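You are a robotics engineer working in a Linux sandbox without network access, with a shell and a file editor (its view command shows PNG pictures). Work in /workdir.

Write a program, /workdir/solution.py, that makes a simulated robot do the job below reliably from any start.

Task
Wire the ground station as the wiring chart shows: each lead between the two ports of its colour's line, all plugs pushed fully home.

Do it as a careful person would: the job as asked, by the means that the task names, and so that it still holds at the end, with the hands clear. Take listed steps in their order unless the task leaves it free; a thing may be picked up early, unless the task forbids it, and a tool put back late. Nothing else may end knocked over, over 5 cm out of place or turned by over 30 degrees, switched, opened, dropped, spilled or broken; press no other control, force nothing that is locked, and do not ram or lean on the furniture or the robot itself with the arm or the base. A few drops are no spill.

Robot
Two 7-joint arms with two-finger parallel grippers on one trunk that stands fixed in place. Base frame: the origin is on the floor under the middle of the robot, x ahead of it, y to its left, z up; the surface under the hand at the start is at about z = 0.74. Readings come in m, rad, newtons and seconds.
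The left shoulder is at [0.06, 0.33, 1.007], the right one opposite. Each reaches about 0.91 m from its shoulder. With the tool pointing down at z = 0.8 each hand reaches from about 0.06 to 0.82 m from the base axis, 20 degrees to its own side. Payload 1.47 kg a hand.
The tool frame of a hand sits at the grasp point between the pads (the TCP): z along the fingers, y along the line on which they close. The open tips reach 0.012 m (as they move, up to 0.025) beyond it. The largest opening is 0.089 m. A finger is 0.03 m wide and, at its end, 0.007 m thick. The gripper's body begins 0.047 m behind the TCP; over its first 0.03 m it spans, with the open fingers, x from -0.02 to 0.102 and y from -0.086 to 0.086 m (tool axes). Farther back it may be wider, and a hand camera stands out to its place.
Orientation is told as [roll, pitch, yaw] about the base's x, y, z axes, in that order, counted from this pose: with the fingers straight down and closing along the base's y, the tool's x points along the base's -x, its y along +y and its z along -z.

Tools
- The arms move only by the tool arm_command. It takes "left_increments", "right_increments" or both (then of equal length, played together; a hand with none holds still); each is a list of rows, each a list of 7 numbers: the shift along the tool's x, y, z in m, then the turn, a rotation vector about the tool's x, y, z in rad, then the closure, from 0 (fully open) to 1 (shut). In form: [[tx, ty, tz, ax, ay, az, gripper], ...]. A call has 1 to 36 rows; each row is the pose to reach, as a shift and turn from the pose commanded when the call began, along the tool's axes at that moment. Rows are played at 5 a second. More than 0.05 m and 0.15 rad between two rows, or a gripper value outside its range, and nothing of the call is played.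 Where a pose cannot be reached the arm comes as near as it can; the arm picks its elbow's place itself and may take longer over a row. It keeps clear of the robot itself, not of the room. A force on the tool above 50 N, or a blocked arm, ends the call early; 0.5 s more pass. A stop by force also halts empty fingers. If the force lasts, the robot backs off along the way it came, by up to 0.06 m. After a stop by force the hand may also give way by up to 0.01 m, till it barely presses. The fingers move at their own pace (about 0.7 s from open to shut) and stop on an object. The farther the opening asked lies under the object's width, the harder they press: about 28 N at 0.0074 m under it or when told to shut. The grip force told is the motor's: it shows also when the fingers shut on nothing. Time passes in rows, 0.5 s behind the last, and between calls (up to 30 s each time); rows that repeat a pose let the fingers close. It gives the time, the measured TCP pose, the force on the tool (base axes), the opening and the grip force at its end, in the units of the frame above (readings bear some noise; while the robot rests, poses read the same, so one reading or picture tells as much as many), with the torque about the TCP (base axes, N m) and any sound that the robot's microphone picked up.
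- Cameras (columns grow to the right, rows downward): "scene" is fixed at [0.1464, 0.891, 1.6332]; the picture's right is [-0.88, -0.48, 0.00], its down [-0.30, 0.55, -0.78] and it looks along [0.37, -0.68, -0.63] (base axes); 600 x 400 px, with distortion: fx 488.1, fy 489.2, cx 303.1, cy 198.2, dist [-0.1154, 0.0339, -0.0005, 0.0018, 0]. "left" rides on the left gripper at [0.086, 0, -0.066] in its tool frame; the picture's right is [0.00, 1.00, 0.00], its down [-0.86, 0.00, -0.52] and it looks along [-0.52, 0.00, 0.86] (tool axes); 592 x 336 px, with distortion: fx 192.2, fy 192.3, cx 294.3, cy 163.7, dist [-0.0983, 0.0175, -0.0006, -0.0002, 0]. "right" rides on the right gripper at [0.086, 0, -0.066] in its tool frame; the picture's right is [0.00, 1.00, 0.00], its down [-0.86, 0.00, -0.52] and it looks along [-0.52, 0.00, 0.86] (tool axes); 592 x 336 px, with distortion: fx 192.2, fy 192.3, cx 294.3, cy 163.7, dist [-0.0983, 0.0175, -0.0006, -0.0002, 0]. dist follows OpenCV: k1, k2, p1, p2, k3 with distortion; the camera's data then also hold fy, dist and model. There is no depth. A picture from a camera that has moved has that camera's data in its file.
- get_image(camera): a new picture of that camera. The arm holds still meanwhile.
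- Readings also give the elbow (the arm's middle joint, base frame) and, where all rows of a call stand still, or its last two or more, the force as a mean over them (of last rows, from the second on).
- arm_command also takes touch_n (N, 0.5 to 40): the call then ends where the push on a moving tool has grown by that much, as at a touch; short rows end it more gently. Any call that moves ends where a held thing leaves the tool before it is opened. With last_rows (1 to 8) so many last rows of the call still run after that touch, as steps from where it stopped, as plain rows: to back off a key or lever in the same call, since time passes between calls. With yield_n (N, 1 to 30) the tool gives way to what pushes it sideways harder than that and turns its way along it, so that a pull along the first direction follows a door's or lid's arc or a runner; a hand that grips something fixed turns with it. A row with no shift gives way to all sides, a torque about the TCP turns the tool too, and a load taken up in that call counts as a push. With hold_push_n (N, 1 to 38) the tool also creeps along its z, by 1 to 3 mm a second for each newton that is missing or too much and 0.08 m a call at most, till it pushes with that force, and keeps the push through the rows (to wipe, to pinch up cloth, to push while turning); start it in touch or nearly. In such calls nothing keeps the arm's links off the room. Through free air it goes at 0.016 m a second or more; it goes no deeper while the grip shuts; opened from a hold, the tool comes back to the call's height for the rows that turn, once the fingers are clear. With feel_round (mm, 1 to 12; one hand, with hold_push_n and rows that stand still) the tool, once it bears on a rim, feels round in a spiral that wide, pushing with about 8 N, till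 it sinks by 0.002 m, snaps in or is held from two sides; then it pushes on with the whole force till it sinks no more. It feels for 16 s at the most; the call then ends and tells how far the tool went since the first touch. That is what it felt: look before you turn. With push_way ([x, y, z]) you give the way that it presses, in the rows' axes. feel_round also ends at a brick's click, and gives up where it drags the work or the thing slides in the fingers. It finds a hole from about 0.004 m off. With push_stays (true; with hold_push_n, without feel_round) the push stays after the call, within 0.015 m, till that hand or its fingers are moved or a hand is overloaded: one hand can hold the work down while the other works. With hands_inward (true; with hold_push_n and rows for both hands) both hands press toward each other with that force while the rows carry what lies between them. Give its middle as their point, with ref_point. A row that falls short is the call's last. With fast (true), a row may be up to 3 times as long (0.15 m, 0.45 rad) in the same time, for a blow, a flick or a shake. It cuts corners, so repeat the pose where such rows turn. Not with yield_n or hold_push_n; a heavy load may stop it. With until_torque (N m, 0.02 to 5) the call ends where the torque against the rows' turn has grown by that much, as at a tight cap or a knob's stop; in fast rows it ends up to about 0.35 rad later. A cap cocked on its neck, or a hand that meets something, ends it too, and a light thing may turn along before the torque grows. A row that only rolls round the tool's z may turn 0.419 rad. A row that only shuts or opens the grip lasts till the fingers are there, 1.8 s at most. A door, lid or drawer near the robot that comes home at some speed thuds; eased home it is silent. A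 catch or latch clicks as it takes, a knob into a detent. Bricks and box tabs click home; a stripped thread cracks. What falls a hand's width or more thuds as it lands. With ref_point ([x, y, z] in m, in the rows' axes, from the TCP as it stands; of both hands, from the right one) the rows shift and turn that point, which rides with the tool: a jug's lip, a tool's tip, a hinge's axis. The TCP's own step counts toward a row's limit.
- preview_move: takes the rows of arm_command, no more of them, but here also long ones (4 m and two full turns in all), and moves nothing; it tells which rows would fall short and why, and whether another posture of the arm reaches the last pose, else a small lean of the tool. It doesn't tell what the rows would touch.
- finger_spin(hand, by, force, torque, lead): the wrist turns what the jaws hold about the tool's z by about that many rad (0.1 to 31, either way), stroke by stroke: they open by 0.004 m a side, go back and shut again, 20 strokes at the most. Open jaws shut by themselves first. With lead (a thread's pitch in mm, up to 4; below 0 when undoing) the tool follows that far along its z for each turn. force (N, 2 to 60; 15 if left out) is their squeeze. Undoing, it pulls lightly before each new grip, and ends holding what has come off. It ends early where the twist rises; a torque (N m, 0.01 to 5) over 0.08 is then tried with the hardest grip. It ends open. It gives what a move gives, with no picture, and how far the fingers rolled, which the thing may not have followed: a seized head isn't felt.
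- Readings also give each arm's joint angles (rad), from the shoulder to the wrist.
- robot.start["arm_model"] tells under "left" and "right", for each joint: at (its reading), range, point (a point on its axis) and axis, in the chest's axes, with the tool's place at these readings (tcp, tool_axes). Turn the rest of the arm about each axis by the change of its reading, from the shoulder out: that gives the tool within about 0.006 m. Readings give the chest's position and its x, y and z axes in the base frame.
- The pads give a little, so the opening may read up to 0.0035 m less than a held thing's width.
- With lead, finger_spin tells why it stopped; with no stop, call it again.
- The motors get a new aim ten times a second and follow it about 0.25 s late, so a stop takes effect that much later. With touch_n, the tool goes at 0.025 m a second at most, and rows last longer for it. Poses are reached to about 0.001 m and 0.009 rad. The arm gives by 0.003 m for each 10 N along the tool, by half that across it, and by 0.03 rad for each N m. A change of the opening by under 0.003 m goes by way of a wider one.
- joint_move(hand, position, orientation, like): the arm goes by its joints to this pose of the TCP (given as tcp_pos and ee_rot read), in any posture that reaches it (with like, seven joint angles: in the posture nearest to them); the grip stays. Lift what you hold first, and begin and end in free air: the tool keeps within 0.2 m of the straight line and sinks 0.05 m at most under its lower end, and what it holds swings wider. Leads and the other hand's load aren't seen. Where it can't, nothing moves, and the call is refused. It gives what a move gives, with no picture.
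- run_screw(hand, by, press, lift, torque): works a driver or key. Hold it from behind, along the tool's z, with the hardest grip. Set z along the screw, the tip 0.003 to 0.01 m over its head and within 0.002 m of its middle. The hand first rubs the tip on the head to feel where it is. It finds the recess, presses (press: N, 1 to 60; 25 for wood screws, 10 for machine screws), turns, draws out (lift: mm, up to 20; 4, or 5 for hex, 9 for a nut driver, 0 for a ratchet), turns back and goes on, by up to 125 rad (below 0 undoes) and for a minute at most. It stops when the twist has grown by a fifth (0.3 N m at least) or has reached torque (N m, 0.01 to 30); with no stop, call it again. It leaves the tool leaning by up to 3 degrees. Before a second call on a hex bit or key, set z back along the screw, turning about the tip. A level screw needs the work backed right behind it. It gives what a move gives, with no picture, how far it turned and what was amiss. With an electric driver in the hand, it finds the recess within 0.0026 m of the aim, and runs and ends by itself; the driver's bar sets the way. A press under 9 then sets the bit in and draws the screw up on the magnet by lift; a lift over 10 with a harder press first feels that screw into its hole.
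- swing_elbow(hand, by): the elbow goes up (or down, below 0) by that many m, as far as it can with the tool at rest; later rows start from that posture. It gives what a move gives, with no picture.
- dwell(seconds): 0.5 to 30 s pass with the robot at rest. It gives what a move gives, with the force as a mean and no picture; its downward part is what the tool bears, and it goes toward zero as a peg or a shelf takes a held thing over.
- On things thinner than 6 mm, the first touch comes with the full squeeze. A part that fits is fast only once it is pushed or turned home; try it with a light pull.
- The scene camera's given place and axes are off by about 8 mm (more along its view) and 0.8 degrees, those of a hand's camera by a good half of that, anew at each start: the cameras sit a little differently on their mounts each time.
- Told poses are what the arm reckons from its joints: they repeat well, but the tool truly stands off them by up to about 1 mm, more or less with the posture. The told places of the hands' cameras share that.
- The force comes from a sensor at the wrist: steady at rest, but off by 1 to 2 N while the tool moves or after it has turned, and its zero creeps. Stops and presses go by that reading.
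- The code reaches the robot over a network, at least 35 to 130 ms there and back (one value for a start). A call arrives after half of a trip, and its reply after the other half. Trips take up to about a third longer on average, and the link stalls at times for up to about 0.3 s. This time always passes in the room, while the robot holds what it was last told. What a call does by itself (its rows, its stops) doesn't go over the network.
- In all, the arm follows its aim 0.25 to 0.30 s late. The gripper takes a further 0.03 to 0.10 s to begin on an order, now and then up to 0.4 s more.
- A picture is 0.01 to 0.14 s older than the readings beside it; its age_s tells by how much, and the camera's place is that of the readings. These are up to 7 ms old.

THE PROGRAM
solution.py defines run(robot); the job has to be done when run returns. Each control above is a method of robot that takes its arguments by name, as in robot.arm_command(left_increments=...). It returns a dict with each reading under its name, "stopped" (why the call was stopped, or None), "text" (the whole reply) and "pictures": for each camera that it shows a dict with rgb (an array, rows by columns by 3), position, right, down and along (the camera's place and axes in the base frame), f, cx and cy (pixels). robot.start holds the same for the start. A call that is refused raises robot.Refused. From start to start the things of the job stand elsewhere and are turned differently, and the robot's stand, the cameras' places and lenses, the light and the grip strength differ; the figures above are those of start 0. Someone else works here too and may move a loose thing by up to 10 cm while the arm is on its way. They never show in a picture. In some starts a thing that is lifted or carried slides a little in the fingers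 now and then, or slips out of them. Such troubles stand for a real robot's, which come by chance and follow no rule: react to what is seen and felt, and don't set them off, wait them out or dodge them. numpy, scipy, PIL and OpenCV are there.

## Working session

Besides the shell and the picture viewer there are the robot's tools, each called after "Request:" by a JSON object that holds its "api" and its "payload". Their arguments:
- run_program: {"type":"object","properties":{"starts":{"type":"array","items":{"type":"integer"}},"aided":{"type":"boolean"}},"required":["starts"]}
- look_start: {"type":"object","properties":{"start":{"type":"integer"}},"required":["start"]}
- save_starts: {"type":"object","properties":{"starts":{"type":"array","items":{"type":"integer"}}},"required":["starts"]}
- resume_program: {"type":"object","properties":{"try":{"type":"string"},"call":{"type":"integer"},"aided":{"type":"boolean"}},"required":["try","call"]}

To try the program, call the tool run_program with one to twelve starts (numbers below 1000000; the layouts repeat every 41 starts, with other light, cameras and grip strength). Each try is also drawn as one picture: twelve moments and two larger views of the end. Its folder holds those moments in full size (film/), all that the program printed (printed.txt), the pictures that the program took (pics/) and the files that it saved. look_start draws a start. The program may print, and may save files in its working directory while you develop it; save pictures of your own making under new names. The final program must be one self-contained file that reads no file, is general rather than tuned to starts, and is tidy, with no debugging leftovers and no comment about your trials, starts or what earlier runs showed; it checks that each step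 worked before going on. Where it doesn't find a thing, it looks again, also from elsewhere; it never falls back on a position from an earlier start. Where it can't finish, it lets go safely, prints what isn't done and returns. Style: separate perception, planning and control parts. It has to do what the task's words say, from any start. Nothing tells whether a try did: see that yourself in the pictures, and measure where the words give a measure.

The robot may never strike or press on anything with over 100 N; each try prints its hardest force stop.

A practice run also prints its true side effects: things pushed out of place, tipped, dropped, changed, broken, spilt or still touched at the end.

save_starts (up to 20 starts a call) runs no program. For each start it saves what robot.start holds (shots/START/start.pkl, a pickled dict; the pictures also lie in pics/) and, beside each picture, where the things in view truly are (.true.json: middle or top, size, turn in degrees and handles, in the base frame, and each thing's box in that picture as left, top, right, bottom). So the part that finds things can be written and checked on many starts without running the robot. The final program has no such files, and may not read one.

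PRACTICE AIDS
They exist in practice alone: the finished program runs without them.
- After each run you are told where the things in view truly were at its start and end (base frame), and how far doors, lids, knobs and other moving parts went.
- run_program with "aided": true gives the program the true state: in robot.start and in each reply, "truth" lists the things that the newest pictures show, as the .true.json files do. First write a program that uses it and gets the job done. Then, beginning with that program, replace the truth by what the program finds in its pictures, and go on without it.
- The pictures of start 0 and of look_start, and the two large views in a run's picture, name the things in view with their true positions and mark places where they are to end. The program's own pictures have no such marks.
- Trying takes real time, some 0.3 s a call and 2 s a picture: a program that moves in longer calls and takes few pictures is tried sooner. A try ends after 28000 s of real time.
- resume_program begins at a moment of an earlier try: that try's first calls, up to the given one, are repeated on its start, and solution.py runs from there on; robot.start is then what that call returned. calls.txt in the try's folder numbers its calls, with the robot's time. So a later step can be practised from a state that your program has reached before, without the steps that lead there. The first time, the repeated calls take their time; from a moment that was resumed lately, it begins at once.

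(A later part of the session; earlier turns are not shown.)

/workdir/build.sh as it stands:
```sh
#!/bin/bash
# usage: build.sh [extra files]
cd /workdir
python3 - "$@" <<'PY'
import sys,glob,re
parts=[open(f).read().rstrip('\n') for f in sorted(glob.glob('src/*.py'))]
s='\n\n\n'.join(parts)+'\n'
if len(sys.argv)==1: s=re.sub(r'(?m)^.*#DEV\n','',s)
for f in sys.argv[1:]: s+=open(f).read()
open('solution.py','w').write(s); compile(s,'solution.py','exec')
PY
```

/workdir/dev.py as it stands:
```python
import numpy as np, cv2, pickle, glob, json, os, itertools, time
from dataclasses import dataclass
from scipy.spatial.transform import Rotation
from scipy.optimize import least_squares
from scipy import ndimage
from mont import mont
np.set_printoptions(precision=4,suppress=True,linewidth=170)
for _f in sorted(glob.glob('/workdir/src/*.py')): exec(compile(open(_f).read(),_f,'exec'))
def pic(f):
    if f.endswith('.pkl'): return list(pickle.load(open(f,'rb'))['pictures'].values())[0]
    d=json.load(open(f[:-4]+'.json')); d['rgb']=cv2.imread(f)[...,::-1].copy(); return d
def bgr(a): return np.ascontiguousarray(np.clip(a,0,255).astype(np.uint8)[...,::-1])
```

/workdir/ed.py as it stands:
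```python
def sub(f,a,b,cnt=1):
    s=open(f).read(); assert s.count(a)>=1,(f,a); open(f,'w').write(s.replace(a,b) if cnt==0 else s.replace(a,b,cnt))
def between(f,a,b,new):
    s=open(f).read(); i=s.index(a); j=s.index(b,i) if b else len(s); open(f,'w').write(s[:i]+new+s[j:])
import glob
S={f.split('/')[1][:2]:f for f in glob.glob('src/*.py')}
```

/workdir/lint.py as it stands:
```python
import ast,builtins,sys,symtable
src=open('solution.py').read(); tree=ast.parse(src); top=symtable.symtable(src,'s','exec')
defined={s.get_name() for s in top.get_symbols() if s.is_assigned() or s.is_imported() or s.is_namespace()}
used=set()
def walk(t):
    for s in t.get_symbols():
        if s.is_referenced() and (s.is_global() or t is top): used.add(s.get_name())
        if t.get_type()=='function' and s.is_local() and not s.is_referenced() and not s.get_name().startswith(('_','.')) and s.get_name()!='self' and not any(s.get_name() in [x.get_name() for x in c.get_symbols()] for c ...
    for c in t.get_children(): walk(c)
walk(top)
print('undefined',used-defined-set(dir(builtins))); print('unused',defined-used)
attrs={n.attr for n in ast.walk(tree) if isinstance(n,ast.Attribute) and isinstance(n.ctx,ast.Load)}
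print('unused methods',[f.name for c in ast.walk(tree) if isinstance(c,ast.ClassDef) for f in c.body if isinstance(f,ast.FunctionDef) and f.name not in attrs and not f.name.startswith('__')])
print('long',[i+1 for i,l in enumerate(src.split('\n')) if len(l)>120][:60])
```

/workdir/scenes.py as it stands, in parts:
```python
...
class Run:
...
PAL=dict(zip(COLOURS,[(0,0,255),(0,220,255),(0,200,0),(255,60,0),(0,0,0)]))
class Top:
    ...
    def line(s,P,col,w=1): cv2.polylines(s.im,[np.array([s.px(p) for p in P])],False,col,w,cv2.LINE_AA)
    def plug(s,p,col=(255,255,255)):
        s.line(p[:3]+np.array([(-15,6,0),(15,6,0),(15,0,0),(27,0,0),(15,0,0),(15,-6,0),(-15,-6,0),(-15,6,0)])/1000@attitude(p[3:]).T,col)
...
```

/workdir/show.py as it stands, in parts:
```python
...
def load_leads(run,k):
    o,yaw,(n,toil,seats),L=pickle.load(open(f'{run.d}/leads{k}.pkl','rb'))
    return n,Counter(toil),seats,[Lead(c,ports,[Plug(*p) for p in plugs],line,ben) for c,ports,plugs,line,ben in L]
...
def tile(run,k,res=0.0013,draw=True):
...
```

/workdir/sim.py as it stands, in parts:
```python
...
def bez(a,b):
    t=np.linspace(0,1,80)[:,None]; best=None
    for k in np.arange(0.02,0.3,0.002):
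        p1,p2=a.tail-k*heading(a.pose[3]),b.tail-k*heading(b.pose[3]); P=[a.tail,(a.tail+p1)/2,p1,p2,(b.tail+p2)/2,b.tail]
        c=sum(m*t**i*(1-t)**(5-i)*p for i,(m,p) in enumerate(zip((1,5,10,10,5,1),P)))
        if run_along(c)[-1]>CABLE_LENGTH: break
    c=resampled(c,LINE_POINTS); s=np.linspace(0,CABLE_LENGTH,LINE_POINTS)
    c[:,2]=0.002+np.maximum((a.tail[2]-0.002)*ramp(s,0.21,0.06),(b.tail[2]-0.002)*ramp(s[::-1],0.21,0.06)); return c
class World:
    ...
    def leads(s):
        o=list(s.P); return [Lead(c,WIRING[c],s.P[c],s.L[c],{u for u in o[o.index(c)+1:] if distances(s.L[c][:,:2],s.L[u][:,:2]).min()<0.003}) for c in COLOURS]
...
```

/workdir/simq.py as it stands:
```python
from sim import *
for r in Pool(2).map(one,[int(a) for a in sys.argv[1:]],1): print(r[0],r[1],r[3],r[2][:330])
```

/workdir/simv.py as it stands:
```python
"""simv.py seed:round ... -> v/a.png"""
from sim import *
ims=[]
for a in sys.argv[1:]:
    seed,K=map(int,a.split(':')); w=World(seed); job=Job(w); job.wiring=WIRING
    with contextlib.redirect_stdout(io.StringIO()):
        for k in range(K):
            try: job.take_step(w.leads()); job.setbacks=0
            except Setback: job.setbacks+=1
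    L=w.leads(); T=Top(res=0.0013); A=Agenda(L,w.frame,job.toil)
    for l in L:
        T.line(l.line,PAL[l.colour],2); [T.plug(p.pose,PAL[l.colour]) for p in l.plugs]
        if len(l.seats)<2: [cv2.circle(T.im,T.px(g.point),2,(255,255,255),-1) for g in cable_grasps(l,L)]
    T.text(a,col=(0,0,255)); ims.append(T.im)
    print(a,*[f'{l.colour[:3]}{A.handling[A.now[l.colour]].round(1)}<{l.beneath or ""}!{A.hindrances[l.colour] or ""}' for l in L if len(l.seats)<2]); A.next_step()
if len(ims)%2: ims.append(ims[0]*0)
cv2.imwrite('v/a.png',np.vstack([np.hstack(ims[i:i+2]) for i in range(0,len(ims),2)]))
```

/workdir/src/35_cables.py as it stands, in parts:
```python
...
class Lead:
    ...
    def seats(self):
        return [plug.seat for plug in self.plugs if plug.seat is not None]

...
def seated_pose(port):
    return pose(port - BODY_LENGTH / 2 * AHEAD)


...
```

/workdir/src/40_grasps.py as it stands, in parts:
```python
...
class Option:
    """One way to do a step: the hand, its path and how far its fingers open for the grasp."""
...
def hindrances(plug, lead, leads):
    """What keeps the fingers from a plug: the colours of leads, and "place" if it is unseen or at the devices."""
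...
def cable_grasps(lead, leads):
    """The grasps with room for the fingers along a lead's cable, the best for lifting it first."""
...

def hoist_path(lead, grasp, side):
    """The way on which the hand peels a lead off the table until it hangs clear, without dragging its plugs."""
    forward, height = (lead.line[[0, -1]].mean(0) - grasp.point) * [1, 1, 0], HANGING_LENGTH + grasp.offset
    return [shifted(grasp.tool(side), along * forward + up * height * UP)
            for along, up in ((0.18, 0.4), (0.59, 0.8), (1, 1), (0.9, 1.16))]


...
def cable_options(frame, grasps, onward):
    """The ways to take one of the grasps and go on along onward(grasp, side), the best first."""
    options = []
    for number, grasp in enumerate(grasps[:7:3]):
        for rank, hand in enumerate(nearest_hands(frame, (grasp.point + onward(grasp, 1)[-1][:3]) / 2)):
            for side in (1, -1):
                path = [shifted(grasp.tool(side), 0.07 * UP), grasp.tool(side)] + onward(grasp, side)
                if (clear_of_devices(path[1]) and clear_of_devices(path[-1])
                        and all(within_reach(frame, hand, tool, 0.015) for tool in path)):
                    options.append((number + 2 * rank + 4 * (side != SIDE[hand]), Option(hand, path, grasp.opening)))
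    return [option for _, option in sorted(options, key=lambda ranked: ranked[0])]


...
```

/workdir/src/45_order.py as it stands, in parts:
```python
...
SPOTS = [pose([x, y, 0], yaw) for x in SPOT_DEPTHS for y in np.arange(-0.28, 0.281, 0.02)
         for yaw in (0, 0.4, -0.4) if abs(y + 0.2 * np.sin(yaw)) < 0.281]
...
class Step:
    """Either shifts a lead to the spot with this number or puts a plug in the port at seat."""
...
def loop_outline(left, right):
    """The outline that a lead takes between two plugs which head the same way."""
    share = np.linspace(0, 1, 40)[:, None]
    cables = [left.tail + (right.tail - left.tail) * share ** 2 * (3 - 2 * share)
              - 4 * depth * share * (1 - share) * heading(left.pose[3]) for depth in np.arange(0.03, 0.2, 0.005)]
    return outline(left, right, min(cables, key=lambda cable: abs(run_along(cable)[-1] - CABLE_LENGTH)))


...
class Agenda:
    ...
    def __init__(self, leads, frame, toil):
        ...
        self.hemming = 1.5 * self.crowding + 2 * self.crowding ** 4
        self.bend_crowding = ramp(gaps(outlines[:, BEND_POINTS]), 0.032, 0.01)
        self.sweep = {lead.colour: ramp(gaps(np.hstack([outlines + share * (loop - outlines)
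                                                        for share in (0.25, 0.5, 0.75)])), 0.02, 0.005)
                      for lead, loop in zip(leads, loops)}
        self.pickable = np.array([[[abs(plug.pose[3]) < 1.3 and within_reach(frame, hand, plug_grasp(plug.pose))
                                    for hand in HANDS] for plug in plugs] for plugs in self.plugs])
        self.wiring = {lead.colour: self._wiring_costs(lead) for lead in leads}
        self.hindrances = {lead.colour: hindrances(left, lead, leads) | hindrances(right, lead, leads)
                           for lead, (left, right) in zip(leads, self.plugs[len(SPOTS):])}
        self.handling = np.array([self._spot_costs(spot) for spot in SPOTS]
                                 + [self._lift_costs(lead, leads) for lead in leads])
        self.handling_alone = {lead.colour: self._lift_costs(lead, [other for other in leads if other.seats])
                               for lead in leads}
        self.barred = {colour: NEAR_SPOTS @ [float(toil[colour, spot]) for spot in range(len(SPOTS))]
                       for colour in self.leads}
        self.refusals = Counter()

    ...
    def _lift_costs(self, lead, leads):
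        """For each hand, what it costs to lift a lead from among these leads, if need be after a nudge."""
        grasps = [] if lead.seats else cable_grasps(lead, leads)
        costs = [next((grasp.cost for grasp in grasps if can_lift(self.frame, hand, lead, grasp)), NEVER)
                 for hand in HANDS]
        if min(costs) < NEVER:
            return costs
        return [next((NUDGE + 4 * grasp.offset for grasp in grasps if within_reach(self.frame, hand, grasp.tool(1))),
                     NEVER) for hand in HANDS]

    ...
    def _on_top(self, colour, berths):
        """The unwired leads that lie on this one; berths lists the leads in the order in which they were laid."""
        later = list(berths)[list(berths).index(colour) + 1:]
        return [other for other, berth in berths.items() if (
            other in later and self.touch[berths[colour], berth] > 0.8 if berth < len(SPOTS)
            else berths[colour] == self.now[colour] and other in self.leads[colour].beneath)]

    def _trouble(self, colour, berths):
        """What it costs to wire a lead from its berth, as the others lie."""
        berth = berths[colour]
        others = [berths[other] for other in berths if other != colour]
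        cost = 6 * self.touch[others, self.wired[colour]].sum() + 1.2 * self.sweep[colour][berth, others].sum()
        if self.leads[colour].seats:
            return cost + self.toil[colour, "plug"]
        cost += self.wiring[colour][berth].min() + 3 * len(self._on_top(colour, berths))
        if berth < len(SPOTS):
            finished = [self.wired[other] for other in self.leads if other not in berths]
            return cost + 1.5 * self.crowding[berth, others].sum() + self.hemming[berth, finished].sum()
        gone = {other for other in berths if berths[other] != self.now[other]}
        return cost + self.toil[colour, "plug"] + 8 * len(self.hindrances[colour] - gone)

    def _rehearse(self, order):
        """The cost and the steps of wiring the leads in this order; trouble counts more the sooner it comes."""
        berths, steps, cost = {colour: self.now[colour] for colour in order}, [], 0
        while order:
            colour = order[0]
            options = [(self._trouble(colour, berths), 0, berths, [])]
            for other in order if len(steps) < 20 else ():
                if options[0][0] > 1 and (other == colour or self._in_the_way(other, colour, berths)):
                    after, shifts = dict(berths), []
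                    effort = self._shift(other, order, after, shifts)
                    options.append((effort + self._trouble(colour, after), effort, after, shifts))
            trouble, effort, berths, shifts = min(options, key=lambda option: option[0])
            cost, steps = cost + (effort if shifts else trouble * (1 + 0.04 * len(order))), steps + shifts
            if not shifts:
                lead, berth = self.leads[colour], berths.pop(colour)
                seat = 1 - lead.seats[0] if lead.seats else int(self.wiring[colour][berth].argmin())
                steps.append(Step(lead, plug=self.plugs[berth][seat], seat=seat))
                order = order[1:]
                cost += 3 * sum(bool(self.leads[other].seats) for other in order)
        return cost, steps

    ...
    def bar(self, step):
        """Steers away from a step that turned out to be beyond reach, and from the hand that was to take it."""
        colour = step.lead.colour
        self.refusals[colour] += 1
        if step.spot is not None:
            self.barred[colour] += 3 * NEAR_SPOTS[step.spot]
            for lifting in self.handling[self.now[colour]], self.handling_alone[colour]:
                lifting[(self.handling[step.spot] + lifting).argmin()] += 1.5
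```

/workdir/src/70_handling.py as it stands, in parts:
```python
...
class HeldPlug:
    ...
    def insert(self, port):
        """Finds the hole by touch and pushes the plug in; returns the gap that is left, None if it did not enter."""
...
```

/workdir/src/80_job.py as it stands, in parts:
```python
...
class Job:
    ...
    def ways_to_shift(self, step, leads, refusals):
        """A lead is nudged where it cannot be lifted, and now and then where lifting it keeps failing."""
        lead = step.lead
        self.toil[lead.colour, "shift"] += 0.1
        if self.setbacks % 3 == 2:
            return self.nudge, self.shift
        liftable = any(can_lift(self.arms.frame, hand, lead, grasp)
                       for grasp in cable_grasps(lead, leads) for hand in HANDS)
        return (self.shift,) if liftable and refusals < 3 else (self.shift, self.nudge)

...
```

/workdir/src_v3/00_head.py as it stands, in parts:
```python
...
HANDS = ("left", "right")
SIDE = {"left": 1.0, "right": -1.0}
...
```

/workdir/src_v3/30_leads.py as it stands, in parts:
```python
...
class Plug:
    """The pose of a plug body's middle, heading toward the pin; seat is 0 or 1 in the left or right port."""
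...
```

```bash
for i in $(seq 57); do [ -s /tmp/sim400.txt ] && break; sleep 10; done; cat /tmp/sim400.txt
```

```text
407 33 [ 0.535 -0.04 ] yel>(-0.33,-0.10,0.4) bla>(-0.28,-0.18,0.0) red0 red1 gre>(-0.30,0.28,0.0) yel1 yel0 blu>(-0.30,0.16,0.0) bla1 bla0 gre>(-0.30,-0.16,0.0) blu>(-0.33,0.18,0.4) blu0 blu1 gre>(-0.28,-0.16,-0.4) gre>(-0.30,-0.20,0.0) gre>(-0.30,-0.10,-0.4) gre>(-0.30,-0.24,0.4) gre>(-0.33,-0.16,0.0) gre>(-0.28,-0.18,0.0) gre>(-0.30,-0.12,0.0) gre>(-0.30,-0.06,-0.4) gre>(-0.30,-0.14,-0.4) gre>(-0.30,-0.20,0.4) gre>(-0.33,-0.10,-0.4) gre>
408 27 [0.585 0.01 ] ! yel~ red>(-0.33,0.18,0.0) red>(-0.30,0.02,0.4) red>(-0.33,0.26,-0.4) red>(-0.30,0.16,-0.4) gre>(-0.30,0.28,0.0) red>(-0.33,0.22,0.0) bla>(-0.33,-0.10,0.4) yel>(-0.28,0.10,0.0) yel1 yel0 red1 red0 ! blu>(-0.30,0.14,0.0) gre>(-0.30,-0.26,0.4) gre0 gre1 bla0 blaFREE ! blaFREE bla1 blu>(-0.33,0.18,0.4) blu0 blu1
443 32 [ 0.535 -0.09 ] red>(-0.33,-0.12,0.4) gre>(-0.30,0.28,0.0) bla>(-0.33,0.24,0.0) red>(-0.30,0.10,0.0) red1 red0 yel>(-0.30,-0.06,0.0) ! yel1 ! yel0 blu>(-0.30,0.10,0.0) bla>(-0.33,-0.12,0.4) bla0 bla1 gre>(-0.28,-0.16,-0.4) blu>(-0.33,0.18,0.4) blu0 blu1 gre>(-0.30,-0.18,0.0) gre>(-0.30,-0.14,0.0) gre>(-0.30,-0.10,-0.4) gre>(-0.28,-0.18,0.0) gre>(-0.30,-0.06,-0.4) gre>(-0.30,-0.14,-0.4) gre>(-0.33,-0.10,-0.4) gre>(-0.28,-0.10,-0.4) !
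444 30 [0.635 0.06 ] bla>(-0.28,-0.18,0.0) gre>(-0.30,0.28,0.0) red>(-0.30,0.10,0.0) red1 red0 yel1 yel0 blu>(-0.33,0.06,0.0) bla1 bla0 ! gre>(-0.30,-0.16,0.0) blu1 bluFREE blu0 gre>(-0.28,-0.16,-0.4) gre>(-0.30,-0.20,0.0) gre>(-0.30,-0.10,-0.4) gre>(-0.30,-0.24,0.4) gre>(-0.33,-0.18,0.0) gre>(-0.28,-0.18,0.0) gre>(-0.30,-0.24,0.0) gre>(-0.30,-0.28,0.4) gre>(-0.33,-0.14,0.0) gre>(-0.30,-0.12,0.0) gre>(-0.30,-0.06,-0.4) gre>(-0.30,-0.14,-
450 39 [0.535 0.01 ] bla>(-0.30,-0.26,0.0) red0 red1 yel~ yel>(-0.30,-0.06,0.0) yel1 yel0 bla>(-0.33,-0.12,0.4) ! blu>(-0.30,0.14,0.0) bla0 bla1 gre>(-0.30,-0.18,0.0) blu>(-0.33,0.18,0.4) blu0 blu1 gre>(-0.28,-0.16,-0.4) gre>(-0.30,-0.14,0.0) gre>(-0.30,-0.10,-0.4) gre>(-0.30,-0.24,0.4) gre>(-0.33,-0.18,0.0) gre>(-0.30,-0.22,0.0) gre>(-0.28,-0.18,0.0) gre>(-0.30,-0.28,0.4) gre>(-0.33,-0.14,0.0) gre>(-0.30,-0.06,-0.4) gre>(-0.30,-0.14,-0.
460 34 [ 0.535 -0.09 ] bla>(-0.28,-0.28,0.4) red0 redFREE red1 yel>(-0.30,-0.06,0.0) gre>(-0.30,0.28,0.0) yel1 yel0 bla1 bla0 gre>(-0.30,-0.06,-0.4) blu~ blu>(-0.33,0.18,0.4) blu0 blu1 gre>(-0.28,-0.16,-0.4) ! gre>(-0.30,-0.18,0.0) gre>(-0.30,-0.14,0.0) gre>(-0.30,-0.10,-0.4) gre>(-0.28,-0.18,0.0) gre>(-0.30,-0.14,-0.4) gre>(-0.33,-0.10,-0.4) gre>(-0.28,-0.10,-0.4) gre>(-0.28,-0.24,0.4) gre>(-0.33,-0.12,0.0) gre>(-0.28,-0.22,0.0) gre>(-0.3
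483 39 [ 0.535 -0.09 ] blu~ yel>(-0.30,0.26,0.0) gre~ gre>(-0.30,-0.16,0.0) gre0 gre1 red>(-0.30,0.14,0.0) ! bla>(-0.30,-0.02,0.0) red1 red0 bla0 bla1 yel>(-0.28,0.16,0.0) yel>(-0.30,0.16,0.0) yel0 yel1 blu1FARCROSS bluHIND bluHIND bluHIND bluHIND bluHIND bluHIND bluHIND bluHIND bluHIND bluHIND bluHIND bluHIND bluHIND bluHIND bluHIND bluHIND bluHIND bluHIND bluHIND bluHIND bluHIND bluHIND
502 37 [ 0.535 -0.09 ] yel>(-0.28,-0.12,0.0) blu~ gre>(-0.30,-0.08,0.0) blu~ blu>(-0.30,0.22,0.0) bla>(-0.28,-0.26,0.0) blu0 blu1 gre>(-0.30,0.28,0.0) red>(-0.28,0.14,0.0) red1 ! red0 yel>(-0.30,-0.06,0.0) yel1 yel0 bla1 ! bla0 gre>(-0.28,-0.16,-0.4) gre>(-0.30,-0.18,0.0) gre~ gre>(-0.30,-0.14,0.0) gre>(-0.30,-0.10,-0.4) gre>(-0.28,-0.18,0.0) gre>(-0.30,-0.06,-0.4) gre>(-0.30,-0.14,-0.4) gre>(-0.33,-0.10,-0.4) gre>(-0.28,-0.10,-0.4) gre>(-
510 28 [0.535 0.01 ] bla>(-0.33,-0.18,-0.4) gre>(-0.30,0.26,0.0) red0 red1 yel>(-0.28,0.06,-0.4) yel1 yel0 blu>(-0.30,0.12,0.0) bla1 bla0 gre>(-0.30,-0.18,0.0) blu>(-0.33,0.18,0.4) blu0 blu1 gre>(-0.28,-0.16,-0.4) gre>(-0.30,-0.14,0.0) gre>(-0.30,-0.10,-0.4) gre>(-0.30,-0.24,0.4) gre>(-0.30,-0.22,0.0) ! gre>(-0.33,-0.18,0.0) gre>(-0.28,-0.18,0.0) gre>(-0.30,-0.28,0.4) gre>(-0.33,-0.14,0.0) gre>(-0.30,-0.06,-0.4) gre>(-0.30,-0.14,-0.4) gr
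550 36 [0.635 0.01 ] red>(-0.30,0.14,0.4) yel>(-0.30,-0.06,0.0) bla>(-0.33,-0.26,0.0) red>(-0.30,0.10,0.0) red1 red0 ! gre>(-0.30,0.28,0.0) yel1 yel0 bla>(-0.33,-0.14,0.4) blu>(-0.30,0.10,0.0) bla0 bla1 gre>(-0.33,-0.14,0.0) blu>(-0.33,0.18,0.4) blu0 blu1 gre>(-0.28,-0.16,-0.4) gre>(-0.30,-0.18,0.0) gre>(-0.30,-0.14,0.0) gre>(-0.30,-0.10,-0.4) gre>(-0.30,-0.24,0.4) gre>(-0.30,-0.22,0.0) gre>(-0.33,-0.18,0.0) gre>(-0.28,-0.18,0.0) gre>(-0
571 33 [0.635 0.01 ] ! blu>(-0.30,0.28,0.0) bla>(-0.30,-0.26,0.0) gre>(-0.33,0.16,0.4) red0 red1 yel>(-0.30,-0.06,0.0) yel1 yel0 bla1 bla0 gre>(-0.33,-0.14,0.0) gre>(-0.28,-0.16,-0.4) blu0 blu1 gre>(-0.30,-0.18,0.0) gre>(-0.30,-0.14,0.0) gre>(-0.30,-0.10,-0.4) gre>(-0.30,-0.24,0.4) gre>(-0.30,-0.22,0.0) gre>(-0.33,-0.18,0.0) gre>(-0.28,-0.18,0.0) gre>(-0.30,-0.28,0.4) ! gre>(-0.30,-0.06,-0.4) gre>(-0.30,-0.14,-0.4) gre>(-0.30,-0.20,0.4) 
576 27 [0.535 0.06 ] gre>(-0.28,-0.16,0.0) bla>(-0.30,0.20,0.4) blu>(-0.30,0.04,0.4) blu>(-0.28,0.24,0.0) red0 red1 gre>(-0.30,0.04,-0.4) yel>(-0.28,0.12,0.0) gre1 gre0 blu>(-0.30,-0.02,0.0) ! bla>(-0.28,-0.22,0.0) yel>(-0.33,-0.18,0.0) ! blu>(-0.30,0.18,0.4) blu0 blu1 yel>(-0.33,0.04,-0.4) ! ! yel~ yel>(-0.33,-0.10,0.4) yel1 yel0 bla1 bla0
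593 37 [0.635 0.01 ] bla>(-0.33,0.24,0.0) yel>(-0.30,0.12,0.0) red>(-0.33,-0.12,0.4) yel0 yel1 red0 red1 bla>(-0.33,-0.16,0.4) blu>(-0.30,0.10,0.0) bla0 bla1 gre>(-0.33,-0.14,0.0) blu>(-0.33,0.18,0.4) blu0 blu1 gre>(-0.28,-0.16,-0.4) gre>(-0.30,-0.18,0.0) gre>(-0.30,-0.14,0.0) gre>(-0.30,-0.10,-0.4) gre>(-0.30,-0.24,0.4) gre>(-0.30,-0.22,0.0) gre>(-0.33,-0.18,0.0) gre>(-0.28,-0.18,0.0) gre>(-0.30,-0.28,0.4) gre>(-0.30,-0.06,-0.4) gre>(-0
599 31 [0.635 0.01 ] red>(-0.33,0.16,0.0) blu>(-0.30,-0.22,0.0) bla>(-0.33,-0.26,0.0) red>(-0.33,0.06,0.0) gre>(-0.30,0.28,0.0) red0 red1 yel1 yel0 bla>(-0.33,-0.12,0.4) blu>(-0.30,0.10,0.0) bla0 bla1 gre>(-0.33,-0.14,0.0) blu>(-0.33,0.18,0.4) blu0 blu1 gre>(-0.28,-0.16,-0.4) gre>(-0.30,-0.18,0.0) gre>(-0.30,-0.14,0.0) gre>(-0.30,-0.10,-0.4) gre>(-0.30,-0.24,0.4) gre>(-0.30,-0.22,0.0) gre>(-0.33,-0.18,0.0) gre>(-0.28,-0.18,0.0) gre>(-0.3
19.845 [(13, 1), (15, 4), (16, 10), (17, 32), (18, 37), (19, 40), (20, 23), (21, 20), (22, 15), (23, 3), (24, 1), (27, 2), (28, 1), (30, 1), (31, 1), (32, 1), (33, 2), (34, 1), (36, 1), (37, 2), (39, 2)] {'FAR': [411, 417, 440, 452, 467, 474, 483, 508, 530, 539], 'CROSS': [411, 440, 467, 474, 478, 483, 503, 520, 530, 539, 585], 'UNDER': [424, 427, 535, 559, 584], 'OVER': [], 'HIND': [483], 'STUCK': [], 'FREE': [400, 401, 406, 408, 410, 411, 416, 417, 418, 420, 428, 431, 437, 438, 440, 444, 450, 460, 461, 467, 470, 474, 480, 485, 487, 488, 491, 494, 495, 497, 498, 499, 503, 504, 505, 506, 508, 509, 512, 520, 530, 537, 539, 541, 542, 545, 548, 550, 558, 565, 567, 568, 569, 570, 571, 573, 575, 581, 582, 583, 588, 590, 594]}
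```

```bash
cd /workdir && cat > /tmp/e5.py <<'EOF'
import sys; sys.path.insert(0,'/workdir')
from ed import *
sub(S['45'],'''        self.hindrances = {lead.colour: hindrances(left, lead, leads) | hindrances(right, lead, leads)
                           for lead, (left, right) in zip(leads, self.plugs[len(SPOTS):])}
''','''        self.hindrances = {lead.colour: [hindrances(plug, lead, leads) for plug in plugs]
                           for lead, plugs in zip(leads, self.plugs[len(SPOTS):])}
''')
between(S['45'],'        cost += self.wiring[colour][berth].min() + 3 * len(self._on_top','    def _rehearse(','''        cost += self._seat_costs(colour, berths).min() + 3 * len(self._on_top(colour, berths))
        if berth == self.now[colour]:
            return cost + self.toil[colour, "plug"]
        finished = [self.wired[other] for other in self.leads if other not in berths]
        return cost + 1.5 * self.crowding[berth, others].sum() + self.hemming[berth, finished].sum()

    def _seat_costs(self, colour, berths):
        """What it costs to begin a lead at its left or its right port, given what hinders either plug."""
        gone = {other for other in berths if berths[other] != self.now[other]}
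        hindered = np.array([0 if colour in gone else len(found - gone) for found in self.hindrances[colour]])
        return self.wiring[colour][berths[colour]] + np.maximum(8 * hindered, 4.5 * hindered[::-1])

''')
sub(S['45'],'''                lead, berth = self.leads[colour], berths.pop(colour)
                seat = 1 - lead.seats[0] if lead.seats else int(self.wiring[colour][berth].argmin())
                steps.append(Step(lead, plug=self.plugs[berth][seat], seat=seat))
''','''                lead = self.leads[colour]
                seat = 1 - lead.seats[0] if lead.seats else int(self._seat_costs(colour, berths).argmin())
                steps.append(Step(lead, plug=self.plugs[berths.pop(colour)][seat], seat=seat))
''')
EOF
python3 /tmp/e5.py; sed -n 1,40p t11.py; sed -n 1,60p show.py; cat scenes.py | head -40
```

```text
from show import *
import re
tot=0; good=[]
for d in sorted(sum([glob.glob(f'runs/{a}_start*') for a in sys.argv[1:]],[])):
    run=Run(d); k=None; ev=[]
    for l in open(d+'/log.txt'):
        if l.startswith('ROUND'): k=int(l.split()[1])
        if l.startswith('SHIFT'):
            a,b=[np.array(x.split(),float) for x in re.findall(r'\[([^\]]*)\]',l)]; ev.append([k,l.split()[1],l.split()[2],a,b,'',None])
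        if l.startswith('Setback') and ev and ev[-1][0]==k: ev[-1][5]=l.strip()
        if 'image scene' in l and ev: ev[-1][6]=int(l.split()[0][1:])
    for k,c,h,a,b,sb,snap in ev:
        if sb or not os.path.exists(f'{d}/leads{k+1}.pkl'): continue
        out=[]
        for kk in (k,k+1):
            n,_,_,L=load_leads(run,kk); out.append([l for l in L if l.colour==c][0])
        yaw=b[3] if '013' in d else wrapped(2*(b[3]-np.pi/2))/2
        F=Frame([b[0],b[1],0],yaw); P=sorted([np.r_[F.from_base(p.pose[:3])[:2],wrapped(p.pose[3]-yaw)] for p in out[1].plugs],key=lambda p:-p[1]); tot+=1
        off=abs(length(out[0].line[:,:2]-a[:2]).argmin()/120-0.5)*0.386
        if len(P)<2 or max(abs(p[2]) for p in P)>0.8: print(d[5:],k,c,h,'snap',snap,'off %.3f'%off,'spot',b[:2],round(yaw,1),'before',np.round([p.pose[3] for p in out[0].plugs],1),'after',*[p.round(2) for p in P])
        else: good.append(np.ravel(P))
print(tot,len(good),np.mean(good,0),np.std(good,0))
"""show.py run rounds... -> v/a.png : top mosaics with what the program believed"""
from scenes import *
import pickle
def load_leads(run,k):
    o,yaw,(n,toil,seats),L=pickle.load(open(f'{run.d}/leads{k}.pkl','rb'))
    return n,Counter(toil),seats,[Lead(c,ports,[Plug(*p) for p in plugs],line,ben) for c,ports,plugs,line,ben in L]
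def round_views(run,n):
    rs=[r for r in run.R if n-11<=r['n']<=n and r['hand']!='scene']
    return rs
def tile(run,k,res=0.0013,draw=True):
    n,toil,seats,leads=load_leads(run,k); rs=round_views(run,n)
    T=Top(res=res,x=(0.02,-0.42),y=(0.4,-0.4),views=[run.view(r) for r in rs])
    if draw:
        for l in leads:
            T.line(l.line,(255,255,255))
            for p in l.plugs: T.plug(p.pose,(255,0,255))
    T.text(f'{run.d[5:]} r{k} #{n}',col=(0,0,255))
    return T.im
if __name__=='__main__':
    ims=[]
    for a in sys.argv[1:]:
        if 'start' in a: run=Run(a)
        else: ims.append(tile(run,int(a.rstrip('n')),draw=not a.endswith('n')))
    c=2 if len(ims)>1 else 1
    while len(ims)%c: ims.append(ims[0]*0)
    cv2.imwrite('v/a.png',np.vstack([np.hstack(ims[i:i+c]) for i in range(0,len(ims),c)]))
from dev import *
import sys
def logval(d,key):
    for l in open(d+'/log.txt'):
        if l.startswith(key+' '): return eval(l[len(key)+1:])
def load_run(d):
    F=sorted(glob.glob(d+'/pics/*.png'),key=lambda f:int(os.path.basename(f).split('_')[0]))
    F=[f for f in F if not os.path.basename(f).startswith('000_')]
    out=[];last=None
    for l in map(json.loads,open(d+'/truth.jsonl')):
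        if 'left_tcp_pos' in l: last=l
        if l['call']=='get_image' and len(out)<len(F):
            h=l['kw']['camera']; r=dict(n=l['n'],hand=h,file=F[len(out)],truth=l.get('truth'))
            if h!='scene' and last:
                ro,pi,ya=last[h+'_ee_rot']; r.update(tool=pose(last[h+'_tcp_pos'],ya,-pi,ro),width=last[h+'_width'])
            out.append(r)
    return out
class Run:
    def __init__(s,d):
        d=s.d=d if '/' in d else 'runs/'+d; s.R=load_run(d); s.N={r['n']:r for r in s.R}
        P=logval(d,'ports')
        if P is None: s.frame=Frame(); s.M={h:np.zeros(6) for h in HANDS}
        else:
            s.frame=station_frame(np.array(P)); s.ports=s.frame.from_base(P); s.M={k:np.array(v) for k,v in logval(d,'mounts').items()}
    def view(s,r):
        t=r['tool'].copy(); t[:3]=s.frame.from_base(t[:3]); t[3]-=s.frame.yaw
        return View(pic(r['file']),t,s.frame,s.M[r['hand']])
    def truth(s,rs):
        out=[]
        for r in rs:
            for t in r['truth'] or []:
                if 'plug' in t['name'] and 'yaw' in t:
                    c=t['name'].split()[0]; a=[wrapped(np.radians(t['yaw']+90)),np.radians(t.get('tilt',0)-90),0]
                    p=pose(s.frame.from_base(t['centre'])-attitude(a)[:,0]*PIN_LENGTH[c]/2,*a)
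                    if all(length(p[:3]-q[:3])>0.003 for _,q in out): out.append((c,p))
        return out
PAL=dict(zip(COLOURS,[(0,0,255),(0,220,255),(0,200,0),(255,60,0),(0,0,0)]))
class Top:
    def __init__(s,res=0.001,x=(0.02,-0.42),y=(0.4,-0.4),views=()):
        s.res,s.x,s.y=res,x[0],y[0]
```

```bash
cd /workdir && cat > t18.py <<'EOF'
from show import *
import sim
T=Top(res=0.0013)
for d in sorted(glob.glob('runs/018_start*')):
    run=Run(d); k=max(int(f.split('leads')[-1][:-4]) for f in glob.glob(d+'/leads*.pkl'))
    for l in load_leads(run,k)[3]: T.line(l.line,PAL[l.colour])
for c in ('black','yellow','blue'):
    P=[Plug(seated_pose(p)) for p in sim.WIRING[c]]
    T.line(loop_outline(*P),(255,255,255),2); T.line(sim.bez(*P),(255,0,255),2)
ims=[T.im]
for a,k in (('018_start41',12),('018_start94',17),('018_start96',11)): ims.append(tile(Run(a),k))
cv2.imwrite('v/b.png',np.vstack([np.hstack(ims[:2]),np.hstack(ims[2:])]))
EOF
python3 t18.py; python3 simq.py 444 407 450 550 593 599 443 460 502 510 571 483 | cut -c1-24; python3 simv.py 483:0 483:17; python3 -c "
import cv2,numpy as np
cv2.imwrite('v/a.png',np.vstack([cv2.imread('v/b.png'),cv2.imread('v/a.png')]))"
```

```text
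444 21 [0.635 0.06 ] bla
407 20 [ 0.535 -0.04 ] y
450 23 [0.535 0.01 ] bla
550 24 [0.635 0.01 ] red
593 19 [0.635 0.01 ] bla
599 25 [0.635 0.01 ] red
443 26 [ 0.535 -0.09 ] r
460 21 [ 0.535 -0.09 ] b
502 23 [ 0.535 -0.09 ] y
510 20 [0.535 0.01 ] bla
571 18 [0.635 0.01 ] ! b
483 39 [ 0.535 -0.09 ] b
483:0 red[0. 0.]<![set(), {'black'}] yel[1.3 1.3]<{np.str_('blue')}![set(), set()] gre[1.2 1.2]<![set(), set()] blu[1.3 1.3]<![set(), set()] bla[0. 0.]<{np.str_('red')}![set(), set()]
AGENDA 13.33 blue:(-0.305,0.26,0.0) yellow:(-0.328,0.20,0.4) green:(-0.305,-0.18,0.0) green:seat0 red:(-0.305,-0.08,0.0) black:(-0.280,-0.22,0.0) red:(-0.305,0.10,0.0) red:seat1 yellow:(-0.328,-0.04,0.0) blue:seat0 yellow:seat1 black:seat1
483:17 blu[100.    0.3]<![set(), set()]
AGENDA 2.08 blue:(-0.328,0.18,0.4) blue:seat0
```

View /workdir/v/a.png

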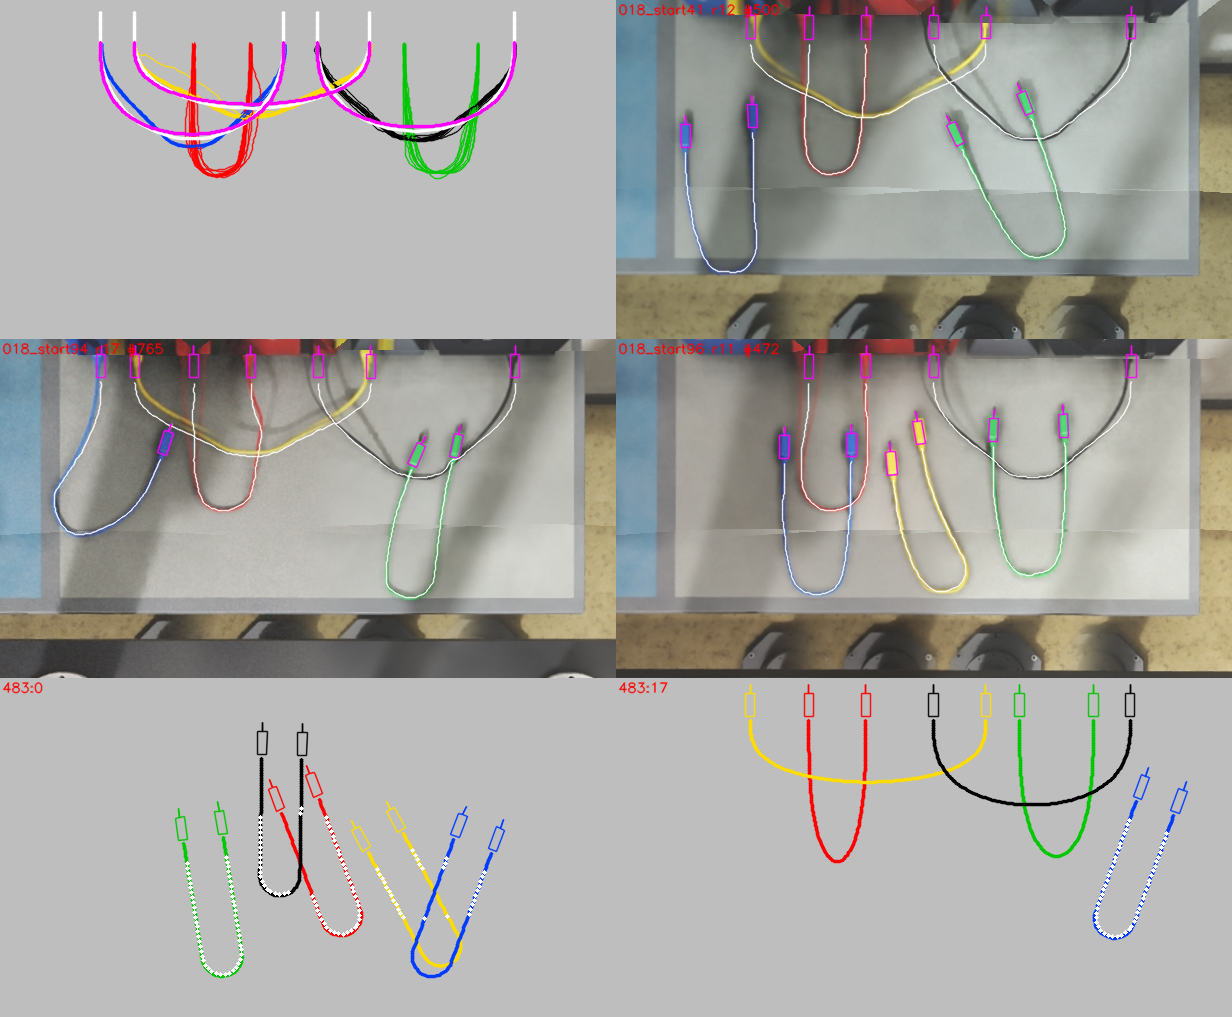

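```bash
cd /workdir && cat > /tmp/e6.py <<'EOF'
import sys; sys.path.insert(0,'/workdir')
from ed import *
sub(S['40'],'''def hoist_path(''','''def shortlist(grasps):
    """A few of the best grasps that differ from each other."""
    return grasps[:13:3]


def hoist_path(''')
sub(S['40'],'enumerate(grasps[:7:3])','enumerate(shortlist(grasps))')
sub(S['40'],'''options.append((number + 2 * rank + 4 * (side != SIDE[hand]), Option(hand, path, grasp.opening)))''','''cost = number ** 2 / 2 + 2 * rank + 4 * (side != SIDE[hand])
                    options.append((cost, Option(hand, path, grasp.opening)))''')
sub(S['45'],'next((grasp.cost for grasp in grasps if can_lift','next((grasp.cost for grasp in shortlist(grasps) if can_lift')
sub(S['80'],'for grasp in cable_grasps(lead, leads) for hand in HANDS)','for grasp in shortlist(cable_grasps(lead, leads)) for hand in HANDS)')
sub(S['45'],'.argmin()] += 1.5\n','.argmin()] += 2 / self.refusals[colour] ** 2\n')
EOF
python3 /tmp/e6.py; python3 simq.py 483 328; rm -f /tmp/sim400.txt; (nohup python3 sim.py 200 400 > /tmp/sim400.txt 2>&1 &) ; sleep 500
```

```text
483 18 [ 0.535 -0.09 ] blu~ yel>(-0.30,0.26,0.0) gre>(-0.30,-0.16,0.0) gre0 gre1 red>(-0.30,0.14,0.0) bla>(-0.30,-0.02,0.0) red1 red0 bla0 bla1 yel>(-0.28,0.16,0.0) ! yel0 yel1 blu>(-0.33,0.18,0.4) blu0 blu1
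328 21 [0.535 0.11 ] bla>(-0.30,-0.26,0.0) red0 red1 gre>(-0.30,0.28,0.0) bla>(-0.30,-0.02,0.0) blu>(-0.30,0.12,0.0) gre>(-0.30,-0.26,-0.0) blu>(-0.28,0.26,0.0) blu0 blu1 yel>(-0.28,0.16,0.0) gre0 gre1 bla>(-0.28,-0.22,0.0) yel>(-0.33,0.04,-0.4) yel1 yelFREE yel0 bla1 ! bla0
```

```bash
for i in $(seq 57); do [ -s /tmp/sim400.txt ] && break; sleep 10; done
```

```text
(no output)
```

```bash
for i in $(seq 57); do [ -s /tmp/sim400.txt ] && break; sleep 10; done; cut -c1-520 /tmp/sim400.txt
```

```text
408 26 [0.585 0.01 ] ! yel~ red>(-0.33,0.18,0.0) bla>(-0.33,-0.10,0.4) red>(-0.33,0.18,-0.4) gre>(-0.30,0.28,0.0) red1 red0 yel>(-0.30,0.10,0.0) ! blu>(-0.33,0.14,0.0) gre>(-0.30,-0.26,0.4) gre0 gre1 bla0 blaFREE bla1 blu>(-0.33,0.18,0.4) ! yel>(-0.33,0.06,-0.4) ! blu0 blu1 yel1 yelFREE yel0
443 26 [ 0.535 -0.09 ] red>(-0.33,-0.12,0.4) gre>(-0.30,0.28,0.0) bla>(-0.33,0.24,0.0) red>(-0.30,0.10,0.0) red1 red0 yel>(-0.30,-0.06,0.0) ! yel1 ! yel0 blu>(-0.30,0.10,0.0) bla>(-0.33,-0.12,0.4) bla0 bla1 gre>(-0.28,-0.16,-0.4) blu>(-0.33,0.18,0.4) blu0 blu1 gre>(-0.30,-0.18,0.0) gre>(-0.30,-0.14,0.0) gre>(-0.30,-0.10,-0.4) gre>(-0.28,-0.18,0.0) gre0 greFREE gre1
599 25 [0.635 0.01 ] red>(-0.33,0.16,0.0) blu>(-0.30,-0.22,0.0) bla>(-0.33,-0.26,0.0) red>(-0.33,0.06,0.0) gre>(-0.30,0.28,0.0) red0 red1 yel1 yel0 bla>(-0.33,-0.12,0.4) blu>(-0.30,0.10,0.0) bla0 bla1 gre>(-0.33,-0.14,0.0) blu>(-0.33,0.18,0.4) blu0 blu1 gre>(-0.28,-0.16,-0.4) gre>(-0.30,-0.18,0.0) gre>(-0.30,-0.14,0.0) gre>(-0.30,-0.10,-0.4) gre>(-0.30,-0.24,0.4) gre0 greFREE gre1
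18.83 [(13, 2), (15, 3), (16, 14), (17, 33), (18, 47), (19, 38), (20, 23), (21, 18), (22, 13), (23, 3), (24, 3), (25, 1), (26, 2)] {'FAR': [465, 508, 535], 'CROSS': [], 'UNDER': [427, 559, 584], 'OVER': [], 'HIND': [], 'STUCK': [], 'FREE': [400, 401, 406, 407, 408, 410, 416, 417, 418, 420, 431, 433, 437, 438, 443, 444, 450, 460, 461, 465, 467, 470, 479, 480, 485, 486, 487, 488, 491, 494, 495, 497, 498, 499, 503, 504, 505, 506, 508, 509, 510, 512, 520, 524, 528, 539, 541, 544, 545, 548, 558, 565, 568, 569, 570, 571,
```

```bash
cd /workdir && ./build.sh && python3 lint.py | tail -4 && ./build.sh devwrap.py && rm -rf src_v4 && cp -r src src_v4 && df -h . | tail -1; cat brief.sh
```

```text
undefined set()
unused {'run'}
unused methods []
long []
/dev/vda        252G  5.6G   76G   7% /
#!/bin/bash
f=runs/$1/log.txt
if [ "$2" == "full" ]; then
grep -E '^(ROUND|SHIFT|FREE|Setback|Stopped|Not done|All leads|Traceback|  File|[A-Za-z]*Error|The )' $f | sed -E 's/\[0, 1\]0\/0\.[0-9]+(<[a-z]+)*/OK/g; s/ +0\. +0\. +\]/]/g; s/ +/ /g' | cut -c1-${3:-150} | awk '/^ROUND/{r=$2} r>='${4:-0}' && r<='${5:-99}
else
echo "$1 rounds $(grep '^ROUND' $f | tail -1 | cut -d' ' -f2) shifts $(grep -c '^SHIFT' $f) free $(grep -c '^FREE' $f) pushes $(grep -c '^PUSH' $f) presses $(grep -c '^PRESS' $f) $(grep -E '^(Not done|All leads)' $f | cut -c1-9)" $(grep -E '^(Setback|Stopped|Traceback|  File|[A-Za-z]*Error|The )' $f | sed 's/Setback://' | cut -c1-100 | sort | uniq -c)
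fi
```

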